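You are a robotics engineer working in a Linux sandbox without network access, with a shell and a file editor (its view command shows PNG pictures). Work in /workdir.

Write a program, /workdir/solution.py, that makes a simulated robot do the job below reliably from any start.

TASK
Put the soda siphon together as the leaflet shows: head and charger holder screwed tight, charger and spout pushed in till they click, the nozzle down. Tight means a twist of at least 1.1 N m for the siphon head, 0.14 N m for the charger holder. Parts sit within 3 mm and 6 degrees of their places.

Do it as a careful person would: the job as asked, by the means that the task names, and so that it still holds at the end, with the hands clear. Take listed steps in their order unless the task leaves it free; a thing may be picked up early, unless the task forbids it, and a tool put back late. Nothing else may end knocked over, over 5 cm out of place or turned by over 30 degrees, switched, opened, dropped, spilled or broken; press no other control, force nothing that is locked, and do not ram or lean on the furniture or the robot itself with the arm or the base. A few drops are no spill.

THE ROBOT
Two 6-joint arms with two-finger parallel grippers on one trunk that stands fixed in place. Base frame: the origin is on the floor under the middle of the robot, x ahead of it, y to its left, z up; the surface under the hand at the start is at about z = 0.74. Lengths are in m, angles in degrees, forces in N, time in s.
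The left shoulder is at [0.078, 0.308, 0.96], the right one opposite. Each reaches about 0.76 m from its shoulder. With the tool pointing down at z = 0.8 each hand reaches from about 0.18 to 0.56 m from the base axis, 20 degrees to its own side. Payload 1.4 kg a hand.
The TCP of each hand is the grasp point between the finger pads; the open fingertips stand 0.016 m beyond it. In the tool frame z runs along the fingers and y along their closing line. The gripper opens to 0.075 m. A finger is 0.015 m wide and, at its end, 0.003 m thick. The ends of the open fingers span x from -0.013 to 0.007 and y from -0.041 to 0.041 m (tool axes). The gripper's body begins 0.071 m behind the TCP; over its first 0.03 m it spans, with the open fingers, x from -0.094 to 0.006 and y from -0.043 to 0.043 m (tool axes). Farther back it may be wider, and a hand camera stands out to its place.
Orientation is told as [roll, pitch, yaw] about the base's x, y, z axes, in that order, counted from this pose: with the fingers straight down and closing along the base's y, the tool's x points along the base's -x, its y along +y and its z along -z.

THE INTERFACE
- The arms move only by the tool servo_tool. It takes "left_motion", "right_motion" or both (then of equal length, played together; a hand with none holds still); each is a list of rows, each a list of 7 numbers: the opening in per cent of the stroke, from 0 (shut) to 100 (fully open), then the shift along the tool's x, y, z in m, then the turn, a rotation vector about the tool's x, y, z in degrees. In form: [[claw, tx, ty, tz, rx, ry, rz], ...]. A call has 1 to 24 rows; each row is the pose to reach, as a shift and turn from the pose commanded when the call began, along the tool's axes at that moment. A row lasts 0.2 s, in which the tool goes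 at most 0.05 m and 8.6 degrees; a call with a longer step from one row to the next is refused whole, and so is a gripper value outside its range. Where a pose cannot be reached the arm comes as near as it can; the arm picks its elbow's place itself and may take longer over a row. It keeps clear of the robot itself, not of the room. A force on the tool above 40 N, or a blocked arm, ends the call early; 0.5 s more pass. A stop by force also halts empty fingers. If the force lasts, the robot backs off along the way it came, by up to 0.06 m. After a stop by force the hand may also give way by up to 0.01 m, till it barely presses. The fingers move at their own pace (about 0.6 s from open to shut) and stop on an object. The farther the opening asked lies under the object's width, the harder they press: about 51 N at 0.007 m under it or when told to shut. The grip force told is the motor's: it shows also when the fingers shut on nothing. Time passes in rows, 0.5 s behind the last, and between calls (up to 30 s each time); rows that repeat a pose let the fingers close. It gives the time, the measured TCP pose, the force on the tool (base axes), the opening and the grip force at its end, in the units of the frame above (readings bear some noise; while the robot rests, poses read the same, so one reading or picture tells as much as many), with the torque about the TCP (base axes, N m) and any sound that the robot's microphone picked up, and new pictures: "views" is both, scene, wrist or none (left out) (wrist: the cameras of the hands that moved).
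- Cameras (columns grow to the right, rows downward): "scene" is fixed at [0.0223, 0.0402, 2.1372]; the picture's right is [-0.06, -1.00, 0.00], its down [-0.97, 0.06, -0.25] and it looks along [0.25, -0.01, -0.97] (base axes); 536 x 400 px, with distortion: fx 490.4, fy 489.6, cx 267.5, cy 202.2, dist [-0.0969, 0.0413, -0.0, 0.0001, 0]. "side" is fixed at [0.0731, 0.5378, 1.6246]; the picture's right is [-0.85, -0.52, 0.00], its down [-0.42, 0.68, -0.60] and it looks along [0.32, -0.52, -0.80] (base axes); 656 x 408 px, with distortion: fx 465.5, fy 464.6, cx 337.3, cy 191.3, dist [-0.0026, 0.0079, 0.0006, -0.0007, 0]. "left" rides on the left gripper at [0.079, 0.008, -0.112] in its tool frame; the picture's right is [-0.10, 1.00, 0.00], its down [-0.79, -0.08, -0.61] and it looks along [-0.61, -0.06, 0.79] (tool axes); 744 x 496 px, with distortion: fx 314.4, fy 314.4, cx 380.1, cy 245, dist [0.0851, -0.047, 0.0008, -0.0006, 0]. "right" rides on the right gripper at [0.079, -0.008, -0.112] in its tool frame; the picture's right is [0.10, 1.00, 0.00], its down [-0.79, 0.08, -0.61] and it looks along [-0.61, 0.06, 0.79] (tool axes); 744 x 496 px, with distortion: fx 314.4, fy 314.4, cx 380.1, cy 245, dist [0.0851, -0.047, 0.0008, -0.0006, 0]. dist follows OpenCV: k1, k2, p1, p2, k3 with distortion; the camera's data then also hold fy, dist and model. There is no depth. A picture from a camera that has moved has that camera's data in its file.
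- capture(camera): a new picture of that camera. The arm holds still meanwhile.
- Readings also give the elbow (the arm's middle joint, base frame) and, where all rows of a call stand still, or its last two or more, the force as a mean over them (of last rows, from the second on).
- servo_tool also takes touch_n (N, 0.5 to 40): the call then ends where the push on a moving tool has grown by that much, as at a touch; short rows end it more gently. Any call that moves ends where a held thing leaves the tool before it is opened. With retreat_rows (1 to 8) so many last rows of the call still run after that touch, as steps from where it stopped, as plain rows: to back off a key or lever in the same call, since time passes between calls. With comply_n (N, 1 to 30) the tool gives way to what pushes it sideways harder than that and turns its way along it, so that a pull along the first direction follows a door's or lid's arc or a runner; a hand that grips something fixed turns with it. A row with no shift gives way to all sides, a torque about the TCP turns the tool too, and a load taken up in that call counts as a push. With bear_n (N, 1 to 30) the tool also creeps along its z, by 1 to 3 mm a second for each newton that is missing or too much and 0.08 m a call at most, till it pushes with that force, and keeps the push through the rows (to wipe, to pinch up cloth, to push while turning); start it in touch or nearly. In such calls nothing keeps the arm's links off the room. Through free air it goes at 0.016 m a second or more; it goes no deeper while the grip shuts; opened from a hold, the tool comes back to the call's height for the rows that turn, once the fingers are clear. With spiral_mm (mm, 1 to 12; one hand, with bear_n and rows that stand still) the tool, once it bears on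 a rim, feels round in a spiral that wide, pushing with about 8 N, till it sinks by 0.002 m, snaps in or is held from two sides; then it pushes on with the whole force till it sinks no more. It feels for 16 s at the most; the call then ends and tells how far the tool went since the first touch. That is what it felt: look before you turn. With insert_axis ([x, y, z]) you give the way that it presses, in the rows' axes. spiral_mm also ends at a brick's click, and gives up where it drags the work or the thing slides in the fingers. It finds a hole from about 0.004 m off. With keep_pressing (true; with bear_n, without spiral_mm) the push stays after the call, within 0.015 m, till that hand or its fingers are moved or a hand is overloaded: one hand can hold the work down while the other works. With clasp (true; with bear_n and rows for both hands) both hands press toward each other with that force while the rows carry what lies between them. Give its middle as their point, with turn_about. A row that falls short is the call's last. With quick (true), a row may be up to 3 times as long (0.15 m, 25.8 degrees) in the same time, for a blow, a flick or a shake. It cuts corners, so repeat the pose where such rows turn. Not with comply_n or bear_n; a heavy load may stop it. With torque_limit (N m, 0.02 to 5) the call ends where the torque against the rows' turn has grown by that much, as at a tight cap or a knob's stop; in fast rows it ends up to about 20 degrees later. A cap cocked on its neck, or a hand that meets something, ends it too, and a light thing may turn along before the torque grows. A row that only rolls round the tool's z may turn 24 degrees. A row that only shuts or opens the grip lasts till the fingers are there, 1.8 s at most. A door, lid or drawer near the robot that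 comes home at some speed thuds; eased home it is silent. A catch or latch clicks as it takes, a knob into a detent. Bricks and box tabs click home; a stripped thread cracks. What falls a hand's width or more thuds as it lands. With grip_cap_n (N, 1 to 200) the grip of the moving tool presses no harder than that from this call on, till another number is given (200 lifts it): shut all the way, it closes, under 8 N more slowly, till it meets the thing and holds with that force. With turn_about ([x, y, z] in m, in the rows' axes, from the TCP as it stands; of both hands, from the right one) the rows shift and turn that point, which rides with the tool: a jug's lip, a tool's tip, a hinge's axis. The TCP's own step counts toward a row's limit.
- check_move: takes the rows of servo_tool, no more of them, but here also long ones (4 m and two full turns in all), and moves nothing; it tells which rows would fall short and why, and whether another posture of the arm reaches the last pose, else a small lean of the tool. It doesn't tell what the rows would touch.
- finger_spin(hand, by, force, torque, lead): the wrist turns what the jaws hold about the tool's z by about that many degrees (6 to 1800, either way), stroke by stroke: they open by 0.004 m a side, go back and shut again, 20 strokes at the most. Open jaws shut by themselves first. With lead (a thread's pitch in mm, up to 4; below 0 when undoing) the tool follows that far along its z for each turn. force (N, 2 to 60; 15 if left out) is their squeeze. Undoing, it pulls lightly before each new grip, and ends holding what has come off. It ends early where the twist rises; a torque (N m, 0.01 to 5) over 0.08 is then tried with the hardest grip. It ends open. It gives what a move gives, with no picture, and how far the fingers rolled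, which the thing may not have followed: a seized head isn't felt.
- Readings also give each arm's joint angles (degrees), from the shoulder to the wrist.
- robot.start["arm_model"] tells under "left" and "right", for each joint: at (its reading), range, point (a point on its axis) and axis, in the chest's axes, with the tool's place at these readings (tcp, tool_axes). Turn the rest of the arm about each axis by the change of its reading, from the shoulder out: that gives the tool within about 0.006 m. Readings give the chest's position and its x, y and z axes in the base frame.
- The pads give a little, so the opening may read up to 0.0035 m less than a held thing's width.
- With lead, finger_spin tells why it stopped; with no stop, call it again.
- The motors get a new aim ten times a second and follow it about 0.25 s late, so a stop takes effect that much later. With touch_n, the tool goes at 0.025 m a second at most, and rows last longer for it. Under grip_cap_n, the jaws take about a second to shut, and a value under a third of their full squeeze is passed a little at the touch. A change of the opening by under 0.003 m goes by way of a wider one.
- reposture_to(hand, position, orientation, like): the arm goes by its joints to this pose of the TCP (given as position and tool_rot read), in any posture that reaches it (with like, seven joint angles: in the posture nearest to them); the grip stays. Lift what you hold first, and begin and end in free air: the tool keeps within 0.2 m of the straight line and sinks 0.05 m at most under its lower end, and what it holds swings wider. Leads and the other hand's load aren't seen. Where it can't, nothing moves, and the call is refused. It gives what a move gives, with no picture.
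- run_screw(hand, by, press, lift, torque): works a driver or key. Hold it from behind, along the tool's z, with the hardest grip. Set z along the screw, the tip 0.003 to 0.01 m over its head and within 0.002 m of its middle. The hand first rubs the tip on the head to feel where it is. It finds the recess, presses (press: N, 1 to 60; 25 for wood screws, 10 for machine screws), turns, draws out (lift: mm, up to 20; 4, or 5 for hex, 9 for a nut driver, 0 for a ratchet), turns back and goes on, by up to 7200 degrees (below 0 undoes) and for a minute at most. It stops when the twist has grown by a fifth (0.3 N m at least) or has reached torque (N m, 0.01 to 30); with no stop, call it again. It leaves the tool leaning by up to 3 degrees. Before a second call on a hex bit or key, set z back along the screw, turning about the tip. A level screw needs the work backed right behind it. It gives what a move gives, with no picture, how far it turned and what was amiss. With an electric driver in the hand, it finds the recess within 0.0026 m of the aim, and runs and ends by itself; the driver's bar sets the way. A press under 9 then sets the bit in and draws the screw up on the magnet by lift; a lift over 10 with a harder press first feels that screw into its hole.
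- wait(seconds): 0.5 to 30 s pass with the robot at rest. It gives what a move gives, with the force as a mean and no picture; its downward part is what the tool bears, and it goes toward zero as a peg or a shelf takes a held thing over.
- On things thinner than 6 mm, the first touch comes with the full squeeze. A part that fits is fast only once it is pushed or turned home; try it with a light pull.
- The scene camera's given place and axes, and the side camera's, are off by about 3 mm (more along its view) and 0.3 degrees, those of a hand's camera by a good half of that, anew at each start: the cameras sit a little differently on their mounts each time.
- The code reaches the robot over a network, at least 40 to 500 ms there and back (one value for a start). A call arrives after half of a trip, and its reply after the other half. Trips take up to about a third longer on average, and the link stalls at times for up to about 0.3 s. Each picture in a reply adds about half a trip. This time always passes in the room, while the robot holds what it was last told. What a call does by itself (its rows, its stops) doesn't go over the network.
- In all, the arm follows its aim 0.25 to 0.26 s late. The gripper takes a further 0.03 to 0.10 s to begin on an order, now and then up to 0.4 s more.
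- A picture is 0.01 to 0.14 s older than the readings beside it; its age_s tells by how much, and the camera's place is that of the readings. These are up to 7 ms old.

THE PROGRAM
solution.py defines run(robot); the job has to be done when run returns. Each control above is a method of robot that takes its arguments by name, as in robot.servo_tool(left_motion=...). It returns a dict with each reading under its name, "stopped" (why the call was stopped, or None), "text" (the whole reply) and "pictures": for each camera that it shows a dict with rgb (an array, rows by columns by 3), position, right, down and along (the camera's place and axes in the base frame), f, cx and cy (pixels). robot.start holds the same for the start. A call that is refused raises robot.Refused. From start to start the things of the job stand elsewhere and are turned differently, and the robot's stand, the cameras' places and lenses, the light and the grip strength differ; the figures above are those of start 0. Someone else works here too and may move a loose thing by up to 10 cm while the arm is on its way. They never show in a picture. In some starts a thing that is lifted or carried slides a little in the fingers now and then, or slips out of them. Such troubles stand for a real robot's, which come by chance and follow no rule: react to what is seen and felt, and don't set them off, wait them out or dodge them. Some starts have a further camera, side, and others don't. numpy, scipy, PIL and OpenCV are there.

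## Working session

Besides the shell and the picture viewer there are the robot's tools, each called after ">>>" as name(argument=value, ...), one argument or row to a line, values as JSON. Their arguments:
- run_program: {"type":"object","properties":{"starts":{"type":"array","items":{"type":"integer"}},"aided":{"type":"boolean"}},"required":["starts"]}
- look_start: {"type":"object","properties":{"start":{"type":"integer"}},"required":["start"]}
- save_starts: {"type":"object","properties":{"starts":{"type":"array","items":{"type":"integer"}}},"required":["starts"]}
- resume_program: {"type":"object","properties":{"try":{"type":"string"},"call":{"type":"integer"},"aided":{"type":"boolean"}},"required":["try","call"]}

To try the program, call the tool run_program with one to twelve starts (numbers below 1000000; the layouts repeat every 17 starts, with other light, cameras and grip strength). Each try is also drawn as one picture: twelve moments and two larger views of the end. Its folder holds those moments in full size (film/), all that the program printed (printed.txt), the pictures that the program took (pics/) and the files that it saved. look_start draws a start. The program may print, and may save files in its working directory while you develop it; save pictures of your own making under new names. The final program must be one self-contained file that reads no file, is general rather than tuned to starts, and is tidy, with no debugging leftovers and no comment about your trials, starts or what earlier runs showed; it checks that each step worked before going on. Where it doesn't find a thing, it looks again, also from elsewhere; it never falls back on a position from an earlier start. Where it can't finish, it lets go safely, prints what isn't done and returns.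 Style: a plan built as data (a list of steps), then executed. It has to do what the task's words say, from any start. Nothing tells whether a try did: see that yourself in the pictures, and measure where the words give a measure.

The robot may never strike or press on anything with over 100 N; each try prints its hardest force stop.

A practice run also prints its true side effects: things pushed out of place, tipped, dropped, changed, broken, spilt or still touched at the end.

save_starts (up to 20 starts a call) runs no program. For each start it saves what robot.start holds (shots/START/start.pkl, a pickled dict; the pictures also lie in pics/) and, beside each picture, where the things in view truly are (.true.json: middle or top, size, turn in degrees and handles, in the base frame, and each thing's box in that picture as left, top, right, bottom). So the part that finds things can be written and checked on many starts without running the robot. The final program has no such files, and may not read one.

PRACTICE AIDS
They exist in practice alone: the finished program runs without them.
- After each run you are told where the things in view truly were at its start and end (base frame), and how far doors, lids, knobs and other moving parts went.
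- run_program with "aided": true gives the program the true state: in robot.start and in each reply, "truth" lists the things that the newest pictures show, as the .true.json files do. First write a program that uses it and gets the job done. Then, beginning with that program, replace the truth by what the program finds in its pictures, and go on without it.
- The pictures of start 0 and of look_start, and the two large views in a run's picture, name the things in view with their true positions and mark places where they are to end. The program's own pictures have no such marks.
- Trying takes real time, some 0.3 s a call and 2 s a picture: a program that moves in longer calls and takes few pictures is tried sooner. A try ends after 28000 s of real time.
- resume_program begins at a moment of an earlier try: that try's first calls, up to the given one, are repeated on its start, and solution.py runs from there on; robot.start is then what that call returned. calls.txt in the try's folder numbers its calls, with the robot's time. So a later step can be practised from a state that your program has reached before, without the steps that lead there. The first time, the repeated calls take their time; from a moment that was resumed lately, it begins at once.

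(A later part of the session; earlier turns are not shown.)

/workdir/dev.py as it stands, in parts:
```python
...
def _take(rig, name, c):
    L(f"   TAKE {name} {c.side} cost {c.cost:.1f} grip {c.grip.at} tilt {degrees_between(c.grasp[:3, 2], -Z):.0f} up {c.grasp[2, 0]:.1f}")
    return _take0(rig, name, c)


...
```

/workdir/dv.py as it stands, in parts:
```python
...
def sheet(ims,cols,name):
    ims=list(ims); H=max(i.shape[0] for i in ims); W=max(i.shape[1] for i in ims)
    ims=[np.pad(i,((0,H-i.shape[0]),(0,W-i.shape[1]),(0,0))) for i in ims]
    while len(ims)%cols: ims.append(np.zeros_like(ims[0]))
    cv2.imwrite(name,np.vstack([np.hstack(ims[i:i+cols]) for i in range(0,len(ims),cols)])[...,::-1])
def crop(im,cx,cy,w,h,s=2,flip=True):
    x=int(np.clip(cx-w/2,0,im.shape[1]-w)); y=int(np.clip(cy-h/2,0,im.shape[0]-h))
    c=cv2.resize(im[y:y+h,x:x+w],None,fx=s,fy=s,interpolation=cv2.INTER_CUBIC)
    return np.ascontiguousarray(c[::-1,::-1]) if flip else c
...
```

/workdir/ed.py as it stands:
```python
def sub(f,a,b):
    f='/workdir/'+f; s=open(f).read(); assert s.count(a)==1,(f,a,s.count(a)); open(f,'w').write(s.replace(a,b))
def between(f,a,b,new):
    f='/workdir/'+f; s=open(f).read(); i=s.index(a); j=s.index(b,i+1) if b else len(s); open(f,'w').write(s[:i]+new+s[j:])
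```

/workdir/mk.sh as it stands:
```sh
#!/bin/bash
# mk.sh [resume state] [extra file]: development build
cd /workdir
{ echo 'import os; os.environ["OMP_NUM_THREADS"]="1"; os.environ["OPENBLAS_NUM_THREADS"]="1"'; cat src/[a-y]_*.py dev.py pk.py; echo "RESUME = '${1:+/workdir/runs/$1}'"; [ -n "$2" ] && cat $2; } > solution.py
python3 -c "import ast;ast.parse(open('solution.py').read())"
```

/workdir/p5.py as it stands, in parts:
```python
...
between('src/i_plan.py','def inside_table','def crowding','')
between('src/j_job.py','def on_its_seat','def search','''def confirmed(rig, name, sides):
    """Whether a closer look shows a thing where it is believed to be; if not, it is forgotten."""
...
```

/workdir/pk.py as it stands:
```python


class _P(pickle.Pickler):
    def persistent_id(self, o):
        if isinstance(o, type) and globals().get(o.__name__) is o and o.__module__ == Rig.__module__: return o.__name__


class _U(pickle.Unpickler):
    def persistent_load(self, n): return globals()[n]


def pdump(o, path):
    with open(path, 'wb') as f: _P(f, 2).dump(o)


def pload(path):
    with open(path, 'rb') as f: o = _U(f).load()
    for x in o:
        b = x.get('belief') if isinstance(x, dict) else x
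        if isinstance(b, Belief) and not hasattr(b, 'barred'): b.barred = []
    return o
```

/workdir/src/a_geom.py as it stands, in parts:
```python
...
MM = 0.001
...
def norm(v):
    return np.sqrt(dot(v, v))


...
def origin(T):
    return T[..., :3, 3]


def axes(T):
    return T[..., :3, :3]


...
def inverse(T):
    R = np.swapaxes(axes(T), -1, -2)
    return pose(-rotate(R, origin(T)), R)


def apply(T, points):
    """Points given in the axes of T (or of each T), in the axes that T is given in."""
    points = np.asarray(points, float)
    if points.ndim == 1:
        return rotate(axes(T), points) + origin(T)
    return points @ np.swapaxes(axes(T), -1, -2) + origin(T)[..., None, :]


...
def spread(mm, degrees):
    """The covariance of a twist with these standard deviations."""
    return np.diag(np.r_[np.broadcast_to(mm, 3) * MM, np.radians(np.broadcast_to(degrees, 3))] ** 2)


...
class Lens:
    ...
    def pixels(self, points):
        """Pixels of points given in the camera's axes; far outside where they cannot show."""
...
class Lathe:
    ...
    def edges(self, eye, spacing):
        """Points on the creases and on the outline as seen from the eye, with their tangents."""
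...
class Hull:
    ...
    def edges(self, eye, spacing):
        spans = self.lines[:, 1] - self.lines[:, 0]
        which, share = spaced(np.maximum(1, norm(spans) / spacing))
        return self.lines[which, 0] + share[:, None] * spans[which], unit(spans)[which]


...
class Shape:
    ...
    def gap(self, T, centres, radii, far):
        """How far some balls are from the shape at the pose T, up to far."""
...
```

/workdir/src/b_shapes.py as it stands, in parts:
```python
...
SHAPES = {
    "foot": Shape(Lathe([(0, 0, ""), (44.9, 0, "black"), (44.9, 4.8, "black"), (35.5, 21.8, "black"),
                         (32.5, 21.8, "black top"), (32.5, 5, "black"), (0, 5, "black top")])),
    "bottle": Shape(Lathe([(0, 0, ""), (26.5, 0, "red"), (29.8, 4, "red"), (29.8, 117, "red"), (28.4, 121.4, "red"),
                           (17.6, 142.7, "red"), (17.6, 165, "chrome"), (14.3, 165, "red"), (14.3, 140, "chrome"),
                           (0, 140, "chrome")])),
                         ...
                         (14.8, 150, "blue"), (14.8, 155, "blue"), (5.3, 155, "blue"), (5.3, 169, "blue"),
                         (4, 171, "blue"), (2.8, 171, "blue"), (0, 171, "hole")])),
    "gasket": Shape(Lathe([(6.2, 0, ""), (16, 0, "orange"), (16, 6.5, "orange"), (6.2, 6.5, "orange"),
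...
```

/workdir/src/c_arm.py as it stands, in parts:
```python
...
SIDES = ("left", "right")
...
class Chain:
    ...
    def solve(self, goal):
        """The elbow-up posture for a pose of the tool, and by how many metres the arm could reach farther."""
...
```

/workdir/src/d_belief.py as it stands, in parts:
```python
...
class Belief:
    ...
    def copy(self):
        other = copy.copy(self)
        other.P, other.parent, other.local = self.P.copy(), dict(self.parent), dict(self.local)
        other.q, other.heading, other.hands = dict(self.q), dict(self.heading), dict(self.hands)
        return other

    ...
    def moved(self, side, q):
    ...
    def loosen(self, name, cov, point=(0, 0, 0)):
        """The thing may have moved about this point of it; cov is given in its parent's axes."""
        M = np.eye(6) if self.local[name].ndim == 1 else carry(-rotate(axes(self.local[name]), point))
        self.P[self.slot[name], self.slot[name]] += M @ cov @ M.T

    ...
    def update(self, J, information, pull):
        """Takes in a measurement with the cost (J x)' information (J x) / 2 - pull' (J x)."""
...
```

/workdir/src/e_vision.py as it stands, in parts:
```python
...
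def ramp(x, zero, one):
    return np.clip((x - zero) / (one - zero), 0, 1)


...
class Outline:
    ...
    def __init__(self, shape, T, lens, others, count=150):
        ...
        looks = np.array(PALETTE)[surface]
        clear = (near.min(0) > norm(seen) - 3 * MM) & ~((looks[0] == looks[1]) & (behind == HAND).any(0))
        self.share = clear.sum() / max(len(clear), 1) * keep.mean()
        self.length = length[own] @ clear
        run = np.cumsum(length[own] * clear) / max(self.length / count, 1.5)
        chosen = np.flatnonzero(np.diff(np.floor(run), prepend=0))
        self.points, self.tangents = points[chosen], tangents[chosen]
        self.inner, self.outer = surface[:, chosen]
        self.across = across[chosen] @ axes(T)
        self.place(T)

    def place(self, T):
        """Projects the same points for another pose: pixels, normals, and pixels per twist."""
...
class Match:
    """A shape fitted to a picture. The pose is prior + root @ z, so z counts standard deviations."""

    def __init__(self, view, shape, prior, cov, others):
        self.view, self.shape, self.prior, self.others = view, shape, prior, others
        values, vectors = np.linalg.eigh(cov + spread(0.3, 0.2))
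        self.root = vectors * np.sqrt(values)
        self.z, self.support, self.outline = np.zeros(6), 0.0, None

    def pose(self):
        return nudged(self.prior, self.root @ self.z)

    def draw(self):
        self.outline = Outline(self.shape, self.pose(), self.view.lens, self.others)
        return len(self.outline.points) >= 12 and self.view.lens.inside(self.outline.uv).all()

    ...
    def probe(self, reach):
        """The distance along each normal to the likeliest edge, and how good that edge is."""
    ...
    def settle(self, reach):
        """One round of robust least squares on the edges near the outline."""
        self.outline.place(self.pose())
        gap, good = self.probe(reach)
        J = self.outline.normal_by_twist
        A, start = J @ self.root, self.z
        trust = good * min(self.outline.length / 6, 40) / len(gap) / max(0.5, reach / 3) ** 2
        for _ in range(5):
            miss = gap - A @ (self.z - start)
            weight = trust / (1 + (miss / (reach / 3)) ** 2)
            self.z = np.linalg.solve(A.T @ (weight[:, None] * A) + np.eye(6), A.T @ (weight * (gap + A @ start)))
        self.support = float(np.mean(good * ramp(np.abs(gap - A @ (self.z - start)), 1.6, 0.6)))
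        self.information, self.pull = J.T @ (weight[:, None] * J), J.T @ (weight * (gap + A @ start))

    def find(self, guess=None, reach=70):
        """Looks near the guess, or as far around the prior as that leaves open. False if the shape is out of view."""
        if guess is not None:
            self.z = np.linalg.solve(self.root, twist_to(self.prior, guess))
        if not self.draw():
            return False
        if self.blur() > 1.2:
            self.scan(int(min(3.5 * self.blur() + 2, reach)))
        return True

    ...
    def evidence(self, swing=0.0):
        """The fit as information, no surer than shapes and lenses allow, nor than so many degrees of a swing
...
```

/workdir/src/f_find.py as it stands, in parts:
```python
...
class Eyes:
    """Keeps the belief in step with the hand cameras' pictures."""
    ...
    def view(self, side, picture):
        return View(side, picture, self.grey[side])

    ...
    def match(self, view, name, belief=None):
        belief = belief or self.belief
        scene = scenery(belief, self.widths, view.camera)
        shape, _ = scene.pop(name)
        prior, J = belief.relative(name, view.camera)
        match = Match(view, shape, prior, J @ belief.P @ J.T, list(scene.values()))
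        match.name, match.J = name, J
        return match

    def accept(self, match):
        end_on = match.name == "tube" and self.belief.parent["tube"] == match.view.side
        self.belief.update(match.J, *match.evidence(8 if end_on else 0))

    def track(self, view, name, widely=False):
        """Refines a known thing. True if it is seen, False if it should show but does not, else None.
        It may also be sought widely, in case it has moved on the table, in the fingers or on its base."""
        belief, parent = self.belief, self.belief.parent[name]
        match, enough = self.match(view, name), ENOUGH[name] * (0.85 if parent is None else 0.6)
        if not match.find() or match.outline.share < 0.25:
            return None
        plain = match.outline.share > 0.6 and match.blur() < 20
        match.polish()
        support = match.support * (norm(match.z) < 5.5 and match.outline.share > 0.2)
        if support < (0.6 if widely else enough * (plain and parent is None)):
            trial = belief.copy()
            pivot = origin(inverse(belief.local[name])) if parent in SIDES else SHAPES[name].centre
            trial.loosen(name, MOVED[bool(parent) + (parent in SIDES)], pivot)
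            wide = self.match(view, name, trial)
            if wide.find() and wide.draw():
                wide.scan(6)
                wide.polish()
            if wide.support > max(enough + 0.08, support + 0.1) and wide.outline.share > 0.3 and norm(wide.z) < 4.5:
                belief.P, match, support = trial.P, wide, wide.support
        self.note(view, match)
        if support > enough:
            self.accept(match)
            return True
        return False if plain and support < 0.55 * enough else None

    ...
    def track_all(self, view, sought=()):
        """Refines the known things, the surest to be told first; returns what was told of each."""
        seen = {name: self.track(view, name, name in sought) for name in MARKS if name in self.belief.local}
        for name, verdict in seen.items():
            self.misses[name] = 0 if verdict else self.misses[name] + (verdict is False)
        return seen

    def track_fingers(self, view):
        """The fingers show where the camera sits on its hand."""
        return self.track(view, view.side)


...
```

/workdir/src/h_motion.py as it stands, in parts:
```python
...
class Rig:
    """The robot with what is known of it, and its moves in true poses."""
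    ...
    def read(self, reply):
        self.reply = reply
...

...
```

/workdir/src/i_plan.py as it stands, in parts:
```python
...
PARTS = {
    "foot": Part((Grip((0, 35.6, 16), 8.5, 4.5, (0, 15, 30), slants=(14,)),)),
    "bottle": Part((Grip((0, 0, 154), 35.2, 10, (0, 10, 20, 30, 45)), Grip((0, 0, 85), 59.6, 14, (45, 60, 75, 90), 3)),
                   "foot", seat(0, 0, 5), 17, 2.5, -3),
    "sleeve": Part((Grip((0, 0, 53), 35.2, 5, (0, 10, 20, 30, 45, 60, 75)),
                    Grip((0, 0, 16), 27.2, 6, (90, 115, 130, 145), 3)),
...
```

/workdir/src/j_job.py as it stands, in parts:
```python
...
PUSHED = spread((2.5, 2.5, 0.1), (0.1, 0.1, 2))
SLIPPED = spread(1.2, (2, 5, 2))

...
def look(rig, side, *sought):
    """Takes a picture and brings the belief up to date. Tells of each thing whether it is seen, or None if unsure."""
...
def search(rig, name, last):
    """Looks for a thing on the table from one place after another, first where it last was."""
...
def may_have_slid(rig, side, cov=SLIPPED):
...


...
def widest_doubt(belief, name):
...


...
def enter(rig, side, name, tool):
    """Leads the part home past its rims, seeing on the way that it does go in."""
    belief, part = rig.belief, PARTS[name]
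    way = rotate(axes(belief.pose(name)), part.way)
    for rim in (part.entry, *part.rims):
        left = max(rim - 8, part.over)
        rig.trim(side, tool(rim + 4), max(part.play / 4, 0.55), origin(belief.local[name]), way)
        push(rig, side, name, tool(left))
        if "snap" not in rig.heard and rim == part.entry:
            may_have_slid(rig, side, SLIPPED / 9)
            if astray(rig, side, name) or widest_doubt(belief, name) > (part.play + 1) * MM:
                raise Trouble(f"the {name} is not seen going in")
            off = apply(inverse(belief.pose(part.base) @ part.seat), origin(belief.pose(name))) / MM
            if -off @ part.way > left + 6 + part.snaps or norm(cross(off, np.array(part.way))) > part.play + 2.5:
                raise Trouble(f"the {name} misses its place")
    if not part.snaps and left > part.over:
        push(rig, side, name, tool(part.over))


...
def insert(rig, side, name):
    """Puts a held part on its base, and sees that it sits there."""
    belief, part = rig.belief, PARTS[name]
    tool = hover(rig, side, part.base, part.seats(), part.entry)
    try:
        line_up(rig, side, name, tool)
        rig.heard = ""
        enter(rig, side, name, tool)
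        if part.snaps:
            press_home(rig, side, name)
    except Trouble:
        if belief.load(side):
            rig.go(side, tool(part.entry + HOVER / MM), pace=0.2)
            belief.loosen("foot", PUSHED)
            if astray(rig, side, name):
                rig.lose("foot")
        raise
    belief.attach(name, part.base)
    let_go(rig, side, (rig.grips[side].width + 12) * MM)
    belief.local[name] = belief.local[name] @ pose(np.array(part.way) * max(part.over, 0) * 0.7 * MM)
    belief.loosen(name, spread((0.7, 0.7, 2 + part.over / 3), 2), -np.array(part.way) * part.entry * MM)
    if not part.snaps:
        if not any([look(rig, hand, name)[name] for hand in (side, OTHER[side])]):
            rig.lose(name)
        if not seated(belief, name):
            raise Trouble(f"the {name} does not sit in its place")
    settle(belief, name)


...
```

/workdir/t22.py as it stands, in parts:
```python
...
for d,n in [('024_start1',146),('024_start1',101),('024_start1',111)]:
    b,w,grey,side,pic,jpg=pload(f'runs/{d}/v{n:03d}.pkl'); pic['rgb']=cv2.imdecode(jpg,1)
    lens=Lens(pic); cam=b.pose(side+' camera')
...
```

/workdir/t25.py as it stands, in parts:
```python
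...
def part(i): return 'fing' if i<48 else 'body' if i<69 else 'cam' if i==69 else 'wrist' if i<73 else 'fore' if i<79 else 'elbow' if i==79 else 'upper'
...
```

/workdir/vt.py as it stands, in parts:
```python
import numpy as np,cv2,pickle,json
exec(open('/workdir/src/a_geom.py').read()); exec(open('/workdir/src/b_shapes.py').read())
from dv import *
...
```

View /workdir/v.png

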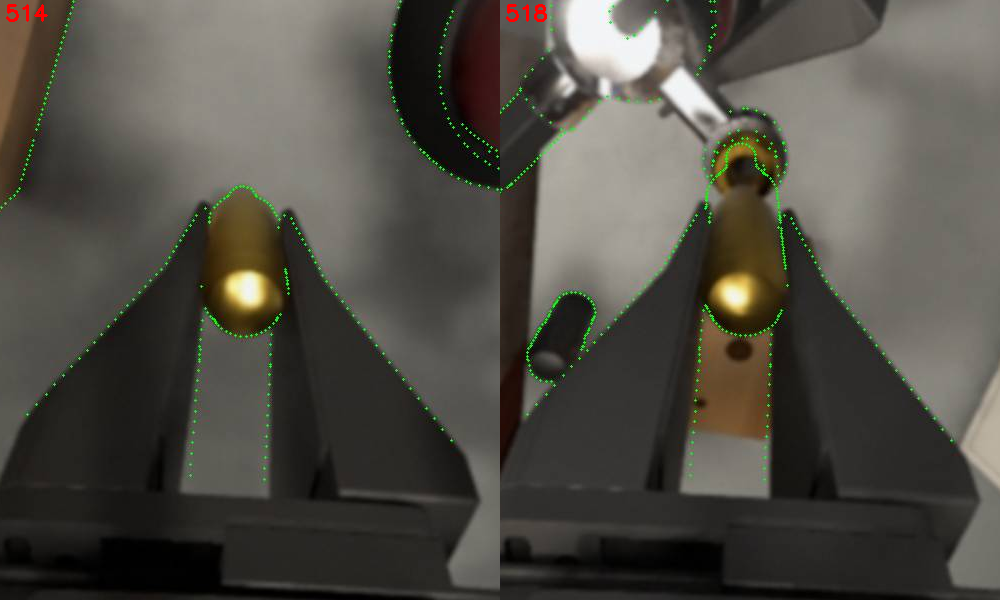

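```bash
cd /workdir; cat > p6.py <<'EOF'
from ed import *
sub('src/j_job.py','SLIPPED = spread(1.2, (2, 5, 2))','SLIPPED = spread(0.6, (1, 2.2, 1))')
sub('src/j_job.py','may_have_slid(rig, side, SLIPPED / 9)','may_have_slid(rig, side, SLIPPED / 2)')
sub('src/j_job.py','> (part.play + 1) * MM','> max(part.play, 2.5) * MM')
EOF
PYTHONPATH=. python3 p6.py; cat > t49.py <<'EOF'
# replay the looks at a held part with the present code: t49.py RUN part
from lib import *
import sys,re
def seqs(d,name):
    L=open(f'runs/{d}/log.txt').read().split('\n'); out=[]; cur=None
    for i,l in enumerate(L):
        if 'TAKE' in l: cur=[] if f'TAKE {name}' in l else None; out+=[cur] if cur is not None else []
        m=re.search(r'#(\d+) LOOK',l)
        if m and cur is not None and f'{name} in hand' in L[i+1]:
            e=re.search(r'ERR \[([^]]*)\]',L[i+1]); s=re.search(r'to seat \[([^]]*)\]',L[i+1])
            cur.append((int(m[1]),np.array(e[1].split(),float) if e else np.zeros(3)))
    return [s for s in out if len(s)>2]
def load(d,n):
    b,w,grey,side,p,jpg=pload(f'runs/{d}/v{n:03d}.pkl'); p['rgb']=cv2.imdecode(jpg,1); return b,w,grey,side,p
def rel(b,name): return apply(b.pose(name),SHAPES[name].centre)-apply(b.pose(PARTS[name].base),SHAPES[PARTS[name].base].centre)
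def replay(d,name,verbose):
  for seq in seqs(d,name):
    rig=Rig.__new__(Rig); line=''; b=None
    for k,(n,err) in enumerate(seq):
        old,w,grey,side,p=load(d,n)
        if b is None:
            b=old.copy(); hand=b.parent[name]; rig.belief=b; rig.grips={hand:PARTS[name].grips[0]}
            may_have_slid(rig,hand,SLIPPED-spread(1.2,(2,5,2))*int(d[:3]<'030')-SLIPPED*int(d[:3]>='030'))
        else:
            for s in SIDES: b.moved(s,old.q[s])
            b.heading=dict(old.heading)
            if k==1: may_have_slid(rig,hand); b.loosen('foot',PUSHED)
        rig.eyes=Eyes(b,w,grey); rig.picture=lambda s:p; notes=[]; rig.eyes.note=lambda v,m:notes.append(m.support) if m.name==name else 0
        seen=look(rig,side,name)[name]
        if side!=hand and not seen: may_have_slid(rig,hand)
        o=Rig.__new__(Rig); o.belief=old; o.eyes=Eyes(old,w,grey); o.picture=rig.picture
        T=b.local[name]; ang=np.degrees(np.arctan2(T[0,2],-T[2,2])); 
        line+=f" {'o' if side==hand else 'X'}{'+' if seen else '?'}{notes[0]*100 if notes else 0:.0f}:{ang:.1f}"+(f"/{origin(T)[2]*1000:.0f}" if verbose else '')
    nxt=load(d,seq[-1][0])[0].local[name]
    print(d,name,line,f'| old {np.degrees(np.arctan2(nxt[0,2],-nxt[2,2])):.1f} moved {norm(origin(nxt)-origin(T))*1000:.1f} olderr {norm(seq[-1][1]):.1f} doubt {widest_doubt(b,name)*1000:.1f}',flush=True)
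for d in sys.argv[2:]: replay(d,sys.argv[1],False)
EOF
(python3 t49.py tube 029_start21 029_start44 028_start24 027_start0 029_start35 029_start20 > g.txt 2>&1 & python3 t49.py charger 029_start21 029_start35 028_start24;  python3 t49.py bottle 027_start0 029_start20; wait; cat g.txt) | cut -c1-260
```

```text
029_start21 charger  o+44:9.5 o+41:9.4 o+39:9.5 | old -4.0 moved 11.9 olderr 0.9 doubt 1.6
029_start21 charger  o+44:-19.6 o+42:-19.7 o+37:-19.9 X+45:-20.3 o+25:-20.3 X+34:-20.3 | old -20.3 moved 0.2 olderr 1.0 doubt 0.3
027_start0 bottle  o+47:-19.4 o+55:-19.5 X+38:-19.5 o+54:-19.5 X+41:-19.6 o+54:-19.5 X+42:-18.5 o+53:-19.5 X+42:-19.6 o+52:-19.5 X+45:-19.6 o+54:-19.6 X+44:-19.6 | old -19.5 moved 0.4 olderr 0.5 doubt 0.5
029_start20 bottle  o+38:-0.4 o+52:-0.3 X+41:-0.3 o+56:-0.3 X+50:-0.3 o+56:-0.3 X+44:-0.3 o+54:-0.4 X+44:-0.4 o+53:-0.4 X+44:-0.4 | old -0.3 moved 0.4 olderr 2.6 doubt 0.4
029_start21 tube  o+77:-59.5 o+39:-59.5 X+64:-60.6 o+49:-54.5 X+52:-60.7 X+60:-60.6 o+29:-60.7 X+58:-60.7 X+61:-60.7 o+41:-54.4 X+56:-60.8 o+39:-56.3 X+60:-60.7 | old -51.8 moved 26.4 olderr 15.4 doubt 3.4
029_start21 tube  o+61:-50.1 o+59:-50.2 X+59:-49.7 o+61:-49.8 X+68:-54.6 o+41:-50.8 X+68:-54.5 o+45:-50.0 X+71:-55.5 | old -50.2 moved 26.1 olderr 1.7 doubt 4.8
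029_start44 tube  o+63:59.8 o+57:55.8 X+56:60.4 o+54:57.0 X+55:60.3 X+47:60.2 o+51:56.6 X+55:60.0 o+46:60.1 X+50:60.6 | old 55.8 moved 14.4 olderr 9.4 doubt 1.2
028_start24 tube  o+76:-59.4 o+41:-57.3 X+52:-60.9 o+57:-57.6 X+52:-60.9 o+54:-57.8 X+49:-60.5 | old -58.1 moved 7.2 olderr 5.5 doubt 1.5
027_start0 tube  o+52:59.5 o+47:57.4 X+55:60.1 o+38:60.1 X+56:60.1 o+37:60.1 X+55:60.1 o+49:55.1 X+60:62.9 | old 58.6 moved 18.8 olderr 4.6 doubt 3.6
029_start35 tube  o+65:-30.1 o+47:-29.6 X+63:-30.0 o+43:-30.1 X+51:-30.0 o+54:-26.4 X+52:-30.0 | old -29.2 moved 7.0 olderr 1.4 doubt 2.2
029_start20 tube  o+72:-80.1 o+49:-79.8 X+33:-78.8 o+41:-78.8 X+38:-86.8 o+39:-82.8 X+41:-88.9 | old -77.5 moved 40.7 olderr 4.0 doubt 5.3/workdir/src/e_vision.py:157: RuntimeWarning: invalid value encountered in sqrt
  self.root = vectors * np.sqrt(values)
/workdir/src/a_geom.py:167: RuntimeWarning: invalid value encountered in cast
  counts = counts.astype(int)
Traceback (most recent call last):
  File "/workdir/t49.py", line 36, in <module>
    for d in sys.argv[2:]: replay(d,sys.argv[1],False)
                           ~~~~~~^^^^^^^^^^^^^^^^^^^^^
  File "/workdir/t49.py", line 29, in replay
    seen=look(rig,side,name)[name]
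         ~~~~^^^^^^^^^^^^^^^
  File "/workdir/src/j_job.py", line 42, in look
    return rig.eyes.track_all(view, sought)
           ~~~~~~~~~~~~~~~~~~^^^^^^^^^^^^^^
  File "/workdir/src/f_find.py", line 187, in track_all
    seen = {name: self.track(view, name, name in sought) for name in MARKS if name in self.belief.local}
                  ~~~~~~~~~~^^^^^^^^^^^^^^^^^^^^^^^^^^^^
  File "/workdir/src/f_find.py", line 116, in track
    if not match.find() or match.outline.share < 0.25:
           ~~~~~~~~~~^^
  File "/workdir/src/e_vision.py", line 237, in find
    if not self.draw():
           ~~~~~~~~~^^
  File "/workdir/src/e_vision.py", line 164, in draw
    self.outline = Outline(self.shape, self.pose(), self.view.lens, self.others)
                   ~~~~~~~^^^^^^^^^^^^^^^^^^^^^^^^^^^^^^^^^^^^^^^^^^^^^^^^^^^^^^
  File "/workdir/src/e_vision.py", line 111, in __init__
    points, tangents = shape.edges(origin(inverse(T)), spacing)
                       ~~~~~~~~~~~^^^^^^^^^^^^^^^^^^^^^^^^^^^^^
  File "/workdir/src/a_geom.py", line 325, in edges
    points, tangents = zip(*(s.edges(eye, spacing) for s in self.solids))
                       ~~~^^^^^^^^^^^^^^^^^^^^^^^^^^^^^^^^^^^^^^^^^^^^^^^
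  File "/workdir/src/a_geom.py", line 325, in <genexpr>
    points, tangents = zip(*(s.edges(eye, spacing) for s in self.solids))
                             ~~~~~~~^^^^^^^^^^^^^^
  File "/workdir/src/a_geom.py", line 236, in edges
    which, share = spaced(np.maximum(12, 2 * np.pi * rings[:, 0] / spacing))
                   ~~~~~~^^^^^^^^^^^^^^^^^^^^^^^^^^^^^^^^^^^^^^^^^^^^^^^^^^^
  File "/workdir/src/a_geom.py", line 168, in spaced
    which = np.repeat(np.arange(len(counts)), counts)
ValueError: repeats may not contain negative values.
```

```bash
cd /workdir; python3 - <<'EOF'
from ed import *
sub('src/e_vision.py','np.sqrt(values)','np.sqrt(np.abs(values))')
EOF
cat > t50.py <<'EOF'
from lib import *
import sys
sys.argv=sys.argv[:1]+['x']
exec(open('t49.py').read().split('def rel')[0])
ims=[]
def show(d,first,ns):
    b=load(d,first)[0]; hand=b.parent['tube']
    T0=None
    for n in ns:
        old,w,grey,side,p=load(d,n)
        for s in SIDES: b.moved(s,old.q[s])
        b.heading=dict(old.heading); e=Eyes(b,w,grey); view=e.view(side,p); e.track_fingers(view)
        if side!=hand: b.loosen('tube',spread(1,(2,6,2)),origin(inverse(b.local['tube']))); e.track_all(view,['tube'])
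        else: [e.track(view,k) for k in ('bottle','sleeve','foot')]
        m=e.match(view,'tube'); m.draw(); gap,good=m.probe(3); z=m.outline.points[:,2]*1000
        print(d,n,side==hand,' '.join(f'z{a}:{np.mean(gap[(z>a)&(z<c)&(good>.2)]):.1f}' for a,c in((-1,.5),(.5,30),(30,60),(60,100),(100,138),(138,150),(150,172)) if ((z>a)&(z<c)&(good>.2)).any()))
        if side==hand:
            for pt in ((0,0,.004),(0,0,.152)):
                c=view.lens.pixels(apply(m.pose(),np.array([pt])))[0]; c=np.clip(c,45,[699,451]); im=crop(p['rgb'],*c,90,90,4,False)
                for u in m.outline.uv: cv2.circle(im,tuple(np.round((u-(c-45).astype(int)+.5)*4).astype(int).tolist()),1,(255,0,0),-1)
                ims.append(im)
show('029_start21',171,(173,175,176)); show('029_start44',145,(147,149,150)); show('028_start24',*(lambda s:(s[1][0],[k[0] for k in s[2:5]]))(seqs('028_start24','tube')[0]))
sheet(ims,4,'v.png')
EOF
python3 t50.py
```

```text
029_start21 173 False z-1:-0.1 z0.5:-0.3 z30:0.1 z60:0.2 z100:0.2 z150:-0.3
029_start21 175 True z60:1.3 z100:-2.1 z138:-0.8 z150:-0.8
029_start21 176 False z-1:-0.1 z0.5:0.4 z30:-0.0 z60:0.2 z100:0.1 z150:-0.2
029_start44 147 False z-1:0.0 z0.5:-0.0 z30:-0.0 z60:-0.1 z100:-0.0 z150:-0.1
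029_start44 149 True z150:-0.5
029_start44 150 False z-1:0.0 z0.5:-0.0 z30:-0.0 z60:-0.1 z100:-0.0 z150:-0.4
028_start24 144 False z-1:-0.2 z0.5:0.2 z30:-0.1 z60:-0.6 z100:-1.1 z138:-0.3
028_start24 146 True z100:-2.0 z138:0.9 z150:0.0
028_start24 147 False z-1:-0.0 z0.5:-0.0 z30:-0.1 z60:-0.1 z100:-0.2 z138:-0.5
```

View /workdir/v.png

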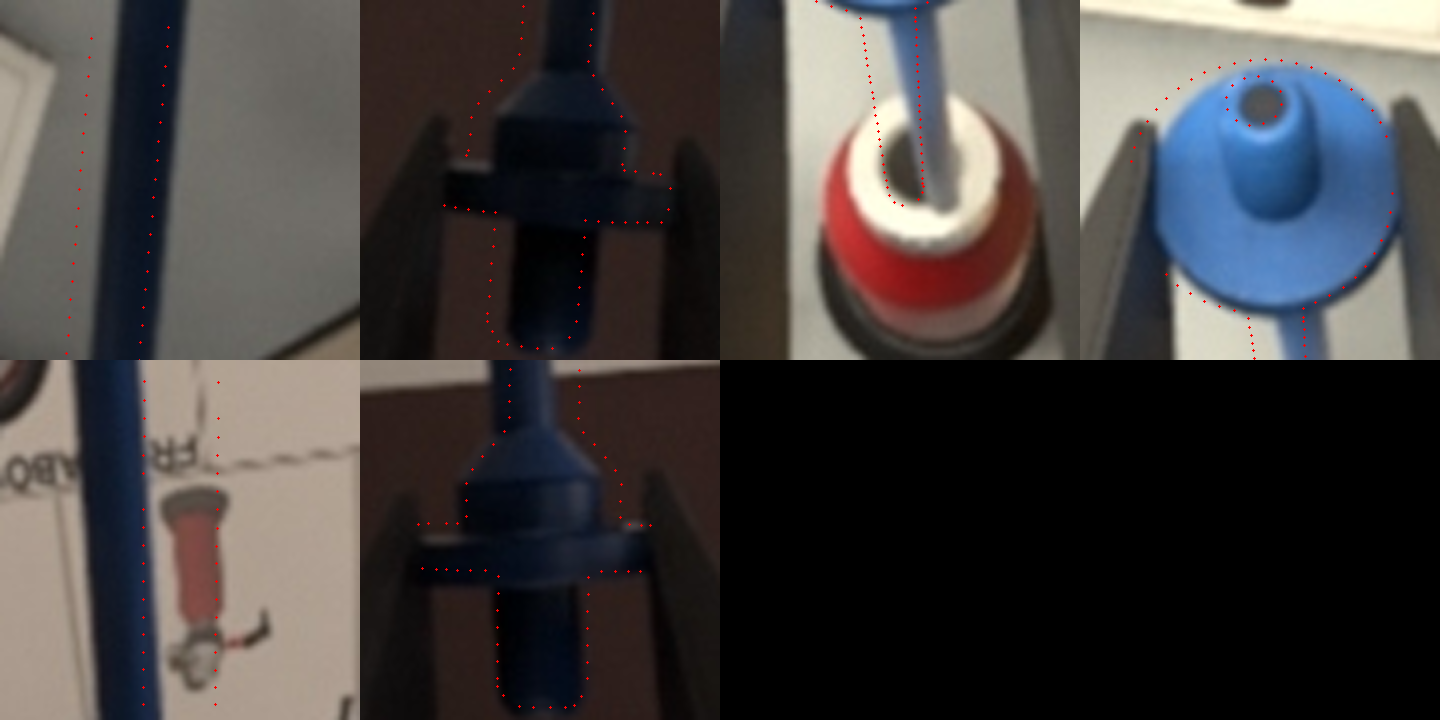

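```bash
cd /workdir; grep -n "^class Shape" -A12 src/a_geom.py; cat > p7.py <<'EOF'
from ed import *
sub('src/e_vision.py','''        self.across = across[chosen] @ axes(T)
''','''        self.across = across[chosen] @ axes(T)
        outward, along = np.diff(1.0 * np.isinf(depth[:, chosen]), axis=0)[0], (self.points - shape.centre)[:, 2] / shape.radius
        self.swell = shape.glare * np.c_[outward, outward * along]
''')
between('src/e_vision.py','''        J = self.outline.normal_by_twist
        A, start''','''    def find(''','''        J, swell = self.outline.normal_by_twist, self.outline.swell
        A, fit = np.c_[J @ self.root, swell], np.r_[self.z, 0, 0]
        gap = gap + A @ fit
        trust = good * min(self.outline.length / 6, 40) / len(gap) / max(0.5, reach / 3) ** 2
        for _ in range(5):
            weight = trust / (1 + ((gap - A @ fit) / (reach / 3)) ** 2)
            fit = np.linalg.solve(A.T @ (weight[:, None] * A) + np.eye(8), A.T @ (weight * gap))
        self.z, self.support = fit[:6], float(np.mean(good * ramp(np.abs(gap - A @ fit), 1.6, 0.6)))
        told = np.linalg.inv(swell.T @ (weight[:, None] * swell) + np.eye(2)) @ (swell.T * weight)
        weighed = J.T * weight - (J.T * weight) @ swell @ told
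        self.information, self.pull = weighed @ J, weighed @ gap

''')
sub('src/e_vision.py','''        """One round of robust least squares on the edges near the outline."""''','''        """One round of robust least squares on the edges near the outline; glare may swell or shrink it."""''')
sub('src/b_shapes.py','''(0, 171, "hole")])),''','''(0, 171, "hole")]), glare=1.0),''')
EOF
PYTHONPATH=. python3 p7.py
```

```text
290:class Shape:
291-    """Some solids that move as one. The blanks hide what is behind them but give no edges."""
292-
293-    def __init__(self, *solids, blanks=()):
294-        self.solids, self.blanks = solids, tuple(blanks)
295-        rims = [s.rim_points() for s in self.solids + self.blanks]
296-        self.balls = np.array([ball_around(points) for points in rims])
297-        *self.centre, self.radius = ball_around(np.vstack(rims))
298-        self.filling = np.vstack([s.filling() for s in self.solids + self.blanks])
299-
300-    def gap(self, T, centres, radii, far):
301-        """How far some balls are from the shape at the pose T, up to far."""
302-        gap = np.full(centres.shape[:-1], far)
```

```bash
cd /workdir; python3 - <<'EOF'
from ed import *
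sub('src/a_geom.py','''give no edges."""

    def __init__(self, *solids, blanks=()):
        self.solids, self.blanks = solids, tuple(blanks)''','''give no edges.
    Glare may shift its outline by so many pixels."""

    def __init__(self, *solids, blanks=(), glare=0.0):
        self.solids, self.blanks, self.glare = solids, tuple(blanks), glare''')
EOF
(python3 t49.py tube 029_start21 029_start44 028_start24 027_start0 029_start35 > g.txt 2>&1 & python3 t49.py tube 029_start20 028_start20 028_start21 028_start28 027_start2 027_start13; wait; cat g.txt) | cut -c1-260
```

```text
029_start20 tube  o+79:-79.6 o+50:-79.8 X+48:-79.5 o+44:-79.3 X+40:-79.3 o+43:-79.3 X+39:-79.2 | old -77.5 moved 7.9 olderr 4.0 doubt 1.3
028_start20 tube  o+52:69.8 o+38:69.9 X+63:70.2 o+33:70.2 X+55:70.2 o+32:70.2 X+51:70.3 | old 71.0 moved 2.1 olderr 0.5 doubt 0.6
028_start21 tube  o+81:-60.2 o+41:-60.1 X+61:-60.2 o+39:-60.2 X+56:-60.1 o+48:-60.1 X+58:-60.1 o+42:-60.1 X+47:-60.1 | old -58.4 moved 8.0 olderr 2.0 doubt 1.1
028_start28 tube  o+45:49.1 o+35:48.9 X+65:49.9 o+32:49.9 X+64:50.0 o+34:50.0 X+52:49.9 | old 49.5 moved 2.0 olderr 0.8 doubt 1.1
027_start2 tube  o+52:69.6 o+36:69.8 X+62:69.5 o+35:69.6 X+60:69.6 o+34:69.6 X+62:69.6 | old 69.7 moved 1.6 olderr 0.5 doubt 1.4
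027_start13 tube  o+56:59.1 o+35:59.0 X+72:59.6 o+34:59.6 X+71:59.6 o+34:59.6 X+66:59.5 | old 59.0 moved 2.3 olderr 0.2 doubt 1.0
029_start21 tube  o+82:-60.1 o+48:-60.2 X+64:-60.5 o+49:-60.6 X+60:-60.6 X+62:-60.7 o+49:-60.7 X+64:-60.7 X+64:-60.7 o+49:-60.7 X+58:-60.7 o+46:-60.7 X+61:-60.7 | old -51.8 moved 28.7 olderr 15.4 doubt 3.4
029_start21 tube  o+69:-49.9 o+62:-50.0 X+69:-49.9 o+64:-49.9 X+64:-50.1 o+64:-50.1 X+67:-50.0 o+62:-50.0 X+67:-50.1 | old -50.2 moved 2.0 olderr 1.7 doubt 1.1
029_start44 tube  o+68:60.0 o+51:59.9 X+67:60.3 o+57:54.5 X+60:59.9 X+49:59.8 o+58:52.8 X+54:60.1 o+48:60.2 X+52:60.7 | old 55.8 moved 15.4 olderr 9.4 doubt 1.3
028_start24 tube  o+85:-59.6 o+37:-59.7 X+66:-59.9 o+55:-59.9 X+56:-59.8 o+51:-59.8 X+56:-59.8 | old -58.1 moved 11.1 olderr 5.5 doubt 1.3
027_start0 tube  o+71:59.8 o+45:59.3 X+62:59.8 o+43:59.7 X+61:59.7 o+44:59.7 X+60:59.7 o+43:59.7 X+62:59.6 | old 58.6 moved 8.2 olderr 4.6 doubt 0.7
029_start35 tube  o+68:-29.6 o+53:-29.5 X+65:-29.9 o+53:-29.9 X+55:-29.9 o+50:-29.9 X+52:-29.9 | old -29.2 moved 3.9 olderr 1.4 doubt 0.7
```

```bash
cd /workdir; cat > p8.py <<'EOF'
from ed import *
sub('src/f_find.py','''    def accept(self, match):
        end_on = match.name == "tube" and self.belief.parent["tube"] == match.view.side
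        self.belief.update(match.J, *match.evidence(8 if end_on else 0))''','''    def end_on(self, match):
        """The hand that holds the long tube sees little of how it swings between the fingers."""
        return match.name == "tube" and self.belief.parent["tube"] == match.view.side

    def accept(self, match):
        self.belief.update(match.J, *match.evidence(8 * self.end_on(match)))''')
sub('src/f_find.py','(0.6 if widely else','(0.6 - 0.3 * self.end_on(match) if widely else')
sub('src/j_job.py','spread((0.7, 0.7, 2 + part.over / 3), 2)','spread((1.5, 1.5, 2 + part.over / 3), 2)')
EOF
PYTHONPATH=. python3 p8.py; f(){ grep -v "go miss" runs/$1/log.txt | grep -B$3 -A$4 "TROUBLE after call $2" | sed 's/ T\[[^]]*\]//; s/  */ /g' | cut -c1-170; echo; }; f 029_start44 27 9 12;  f 029_start35 150 4 0; python3 t48.py 029_start20 029_start21 029_start35 029_start44 028_start24 028_start28 & python3 t4.py 1 2 3 4 5 6 2>&1 | cut -c1-200; wait; python3 - <<'EOF'
import cv2,numpy as np
d='runs/029_start44/'
ims=[]
for n,(x,y) in ((114,(760,400)),(116,(760,400)),(118,(760,400))):
    im=cv2.imread(d+f'v{n}.jpg'); c=im[max(y-400,0):y+400,x-250:x+250]; cv2.putText(c,str(n),(5,20),0,.7,(0,0,255),2); ims.append(c)
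cv2.imwrite('v.png',cv2.resize(np.hstack(ims),None,fx=.7,fy=.7))
EOF
```

```text
 TAKE foot left cost 0.9 grip (0, 35.6, 16) tilt 14 up 0.0
 #21 53s servo l n16 p[379.2 96.9 820.6] F[-4.6 3.8 0.2] w28.4/0 
 #22 LOOK l foot=True left+0.59/1 bott+0.42/1 foot+0.70/0 bloc+0.84/2 tube+0.37/1 slee+0.74/1
 #23 56s servo l n6 p[387.8 102.4 780.1] F[-0.8 -0.6 2.2] w28.4/0 
 #24 LOOK l foot=True left+0.52/1 bott+0.46/1 foot+0.71/1 bloc+0.85/1 tube+0.33/1 slee+0.75/1
 #25 59s servo l n4 p[388.3 105.3 767.4] F[-0.5 -0.6 2.7] w28.4/0 
 trim True in 0 miss [0.3 0.8 0.3] 0.3deg
 #26 60s servo l n2 p[388. 105.5 767.2] F[-1.4 0.1 3.7] w10.3/50 
 #27 63s servo l n6 p[384.1 108.5 805.3] F[-0.3 -0.1 -3.3] w0.2/34 stopped in row 6 (left hand): the held thing left the tool; the commanded pose is now the measured one 
!! TROUBLE after call 27: the foot has slipped out of the fingers < place_foot move take go follow play feel_grips
 #28 67s servo l n14 p[383.5 109.7 952.1] F[ 0.2 -0.4 -2.9] w0.2/34 
 #29 69s servo l n5 p[334.9 129.7 956.5] F[ 4.4 -4.4 1.7] w74.4/0 
 #31 72s servo l n7 p[252.1 141.1 956.4] F[ 4.2 -2.6 1.7] w74.4/0 
 TAKE foot left cost 0.9 grip (0, 35.6, 16) tilt 14 up 0.0
 #33 78s servo l n14 p[339.1 102. 821.7] F[-5.2 2.9 0.5] w29.1/0 
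 #34 LOOK l foot=True left+0.58/0 foot+0.66/0 bloc+0.83/2 spou+0.56/0
 #35 81s servo l n6 p[332.9 108.9 781.2] F[-0.5 -0.3 2.5] w29.1/0 
 #36 LOOK l foot=True left+0.60/1 foot+0.67/1 bloc+0.87/1
 #37 84s servo l n4 p[329.8 111.8 768.7] F[-0.2 0.5 2.6] w29.1/0 
 #38 85s servo l n3 p[327.6 112.7 767.7] F[-0.2 0.6 2. ] w29.1/0 
 #39 87s servo l n3 p[327.5 113.2 766.5] F[-1.4 1.3 2.2] w29.1/0 
 #40 88s servo l n3 p[327.6 113. 766.3] F[-0.2 0.1 2.6] w29.1/0 

 #147 279s servo r n14 p[ 248.9 -349.5 1000.6] F[ 0.5 1.6 -3.6] w41.6/0 
 #148 284s servo l n19 p[371. 293.6 806.1] F[-0.4 -0.6 2.1] w51.6/0 
 #149 LOOK l gasket=False left+0.63/1 gask!0.03/1
 #150 286s servo l n6 p[370.2 282.9 843.3] F[ 0.2 0.8 -3.4] w51.6/0 
!! TROUBLE after call 150: the gasket is not where it was < fit take grasp

029_start20 13s foot 1 bott 1 slee 2 tube 1 gask 2 head 1 spou 2 char 3 hold 1 bloc 1
029_start21 15s foot 0 bott 1 slee 1 tube 3 gask 1 head 0 spou 2 char 0 hold 2 bloc 1
029_start35 11s foot 0 bott 1 slee 1 tube 0 gask 2 head 1 spou 1 char 1 hold 1 bloc 1
029_start44 10s foot 0 bott 2 slee 2 tube 7 gask 3 head 2 spou 1 char 2 hold 2 bloc 1
028_start24 10s foot 2 bott 1 slee 2 tube 1 gask 1 head 1 spou 2 char 2 hold 2 bloc 1
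1 11s shift [-10.03  10.52] 1.1 foot 0.2 bott 1.1 slee 0.9 tube 97.4 gask 1.1 head 0.9 spou 0.6 char 0.5 hold 1.0 bloc 0.5 leaf 5.1
2 12s shift [9.89 4.17] 0.3 foot 1.4 bott 0.3 slee 1.2 tube 1.1 gask 1.7 head 1.6 spou 1.0 char 0.5 hold 1.1 bloc 0.3 leaf 5.7
3 9s shift [4.06 1.35] -0.0 foot 0.5 bott 0.7 slee 0.9 tube 0.5 gask 1.2 head 0.6 spou 1.2 char 1.7 hold 0.1 bloc 0.5 leaf 5.6
4 8s shift [-18.64   4.3 ] -0.2 foot 0.4 bott 1.5 slee 0.8 tube 2.3 gask 1.3 head 0.4 spou 1.8 char 0.4 hold 1.3 bloc 1.1 leaf 7.0
5 9s shift [10.33 -2.71] -0.5 foot 0.4 bott 1.5 slee 0.4 tube 0.4 gask 1.7 head 1.0 spou 0.8 char 0.5 hold 0.8 bloc 0.4 leaf 1.3
6 12s shift [-5.09 -0.34] -0.1 foot 0.7 bott 1.6 slee 2.1 tube 0.9 gask 2.5 head 2.4 spou 1.7 char 3.3 hold 1.1 bloc 0.7 leaf 4.2
028_start28 13s foot 1 bott 2 slee 1 tube 1 gask 1 head 1 spou 2 char 2 hold 1 bloc 1
```

View /workdir/v.png

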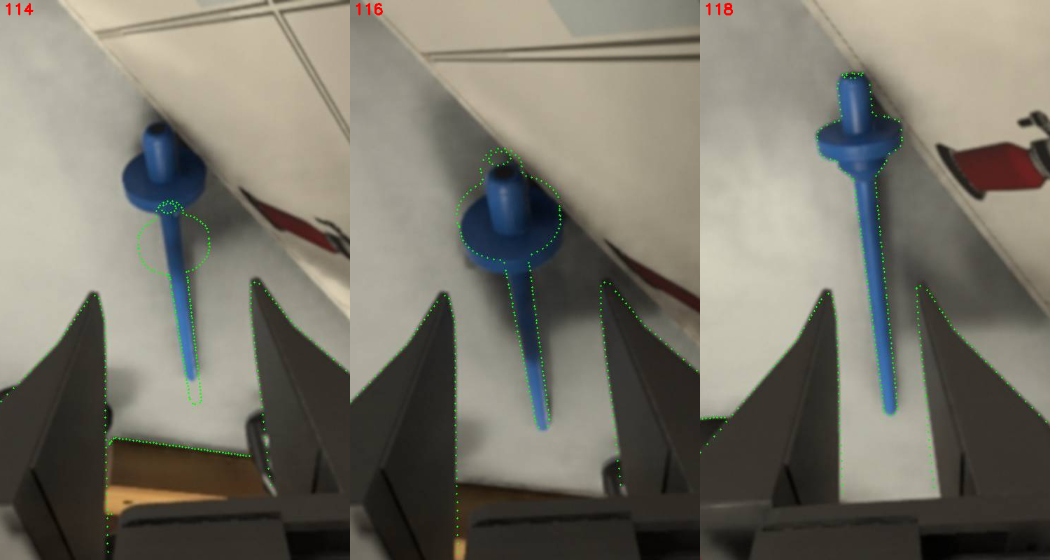

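```bash
cd /workdir; cat > p9.py <<'EOF'
from ed import *
sub('src/a_geom.py','''give no edges.
    Glare may shift its outline by so many pixels."""

    def __init__(self, *solids, blanks=(), glare=0.0):
        self.solids, self.blanks, self.glare = solids, tuple(blanks), glare''','''give no edges."""

    def __init__(self, *solids, blanks=()):
        self.solids, self.blanks = solids, tuple(blanks)''')
sub('src/b_shapes.py',', glare=1.0),','),')
sub('src/e_vision.py','self.swell = shape.glare * np.c_','self.swell = np.c_')
sub('src/e_vision.py','self.outline.normal_by_twist, self.outline.swell','self.outline.normal_by_twist, self.glare * self.outline.swell')
sub('src/e_vision.py','''so z counts standard deviations."""

    def __init__(self, view, shape, prior, cov, others):
        self.view, self.shape, self.prior, self.others = view, shape, prior, others''','''so z counts standard deviations.
    Glare may swell or shrink the outline by so many pixels."""

    def __init__(self, view, shape, prior, cov, others, glare):
        self.view, self.shape, self.prior, self.others, self.glare = view, shape, prior, others, glare''')
sub('src/e_vision.py','near the outline; glare may swell or shrink it.','near the outline.')
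sub('src/f_find.py','''        match = Match(view, shape, prior, J @ belief.P @ J.T, list(scene.values()))''','''        glare = 1.0 if name == "tube" and belief.parent[name] in SIDES else 0.0
        match = Match(view, shape, prior, J @ belief.P @ J.T, list(scene.values()), glare)''')
EOF
PYTHONPATH=. python3 p9.py; python3 t4.py 7 8 9 10 11 12 2>&1 | cut -c1-200 > g.txt & python3 t4.py 1 2 3 4 5 6 2>&1 | cut -c1-200; wait; cat g.txt;  python3 t49.py tube 029_start44 029_start21
```

```text
1 13s shift [-10.07  10.52] 1.1 foot 0.2 bott 1.1 slee 0.9 tube 0.5 gask 1.1 head 1.0 spou 0.7 char 0.4 hold 1.0 bloc 0.5 leaf 5.1
2 13s shift [9.89 4.15] 0.3 foot 1.4 bott 0.3 slee 1.2 tube 1.1 gask 1.6 head 1.5 spou 1.0 char 0.4 hold 1.1 bloc 0.3 leaf 5.7
3 9s shift [4.04 1.37] -0.0 foot 0.5 bott 0.7 slee 0.9 tube 0.5 gask 1.2 head 0.6 spou 1.2 char 1.6 hold 0.1 bloc 0.5 leaf 5.6
4 9s shift [-18.71   4.31] -0.2 foot 0.4 bott 1.5 slee 0.8 tube 2.8 gask 1.4 head 0.4 spou 1.8 char 0.4 hold 1.3 bloc 1.1 leaf 7.1
5 9s shift [10.33 -2.7 ] -0.5 foot 0.4 bott 1.5 slee 0.4 tube 0.5 gask 1.7 head 1.0 spou 0.8 char 0.6 hold 0.8 bloc 0.4 leaf 1.3
6 10s shift [-5.2  -0.33] -0.1 foot 0.7 bott 1.7 slee 2.1 tube 0.9 gask 2.5 head 2.5 spou 1.7 char 3.3 hold 1.1 bloc 0.7 leaf 4.3
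7 12s shift [ 0.55 -4.55] -0.5 foot 1.7 bott 1.2 slee 1.4 tube 1.0 gask 1.0 head 1.0 spou 2.1 char 1.4 hold 1.4 bloc 1.0 leaf 0.9
8 9s shift [-3.82 -3.47] -0.5 foot 0.7 bott 2.1 slee 1.2 tube 0.2 gask 1.3 head 1.3 spou 0.9 char 1.1 hold 1.1 bloc 1.4 leaf 5.7
9 10s shift [-11.63 -14.63] -1.2 foot 0.3 bott 1.3 slee 0.8 tube 1.3 gask 0.2 head 1.2 spou 1.0 char 1.4 hold 1.5 bloc 0.7
10 11s shift [ 2.46 -7.38] -0.8 foot 0.2 bott 1.4 slee 1.3 tube 0.4 gask 1.6 head 1.3 spou 0.4 char 1.8 hold 1.3 bloc 0.5 leaf 3.7
11 10s shift [-5.2  -0.26] -0.4 foot 0.7 bott 1.6 slee 1.2 tube 0.8 gask 1.3 head 3.9 spou 1.5 char 1.1 hold 1.9 bloc 0.8 leaf 8.1
12 10s shift [ 2.08 -1.82] -0.2 foot 0.3 bott 1.8 slee 1.0 tube 1.3 gask 1.2 head 2.0 spou 0.9 char 0.2 hold 1.2 bloc 0.7 leaf 5.8
029_start44 tube  o+68:60.0 o+51:59.9 X+67:60.3 o+45:60.3 X+59:60.3 X+57:60.3 o+45:60.3 X+54:60.3 o+48:60.3 X+42:60.4 | old 55.8 moved 15.2 olderr 9.4 doubt 1.1
029_start21 tube  o+82:-60.1 o+48:-60.2 X+64:-60.5 o+49:-60.6 X+60:-60.6 X+62:-60.7 o+49:-60.7 X+64:-60.7 X+64:-60.7 o+49:-60.7 X+58:-60.7 o+46:-60.7 X+61:-60.7 | old -51.8 moved 28.7 olderr 15.4 doubt 3.4
029_start21 tube  o+69:-49.9 o+62:-50.0 X+69:-49.9 o+64:-49.9 X+64:-50.1 o+64:-50.1 X+67:-50.0 o+62:-50.0 X+67:-50.1 | old -50.2 moved 2.0 olderr 1.7 doubt 1.1
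```

```bash
cd /workdir; ./mk.sh; python3 -m pyflakes solution.py 2>/dev/null | head
```

```text
(no output)
```

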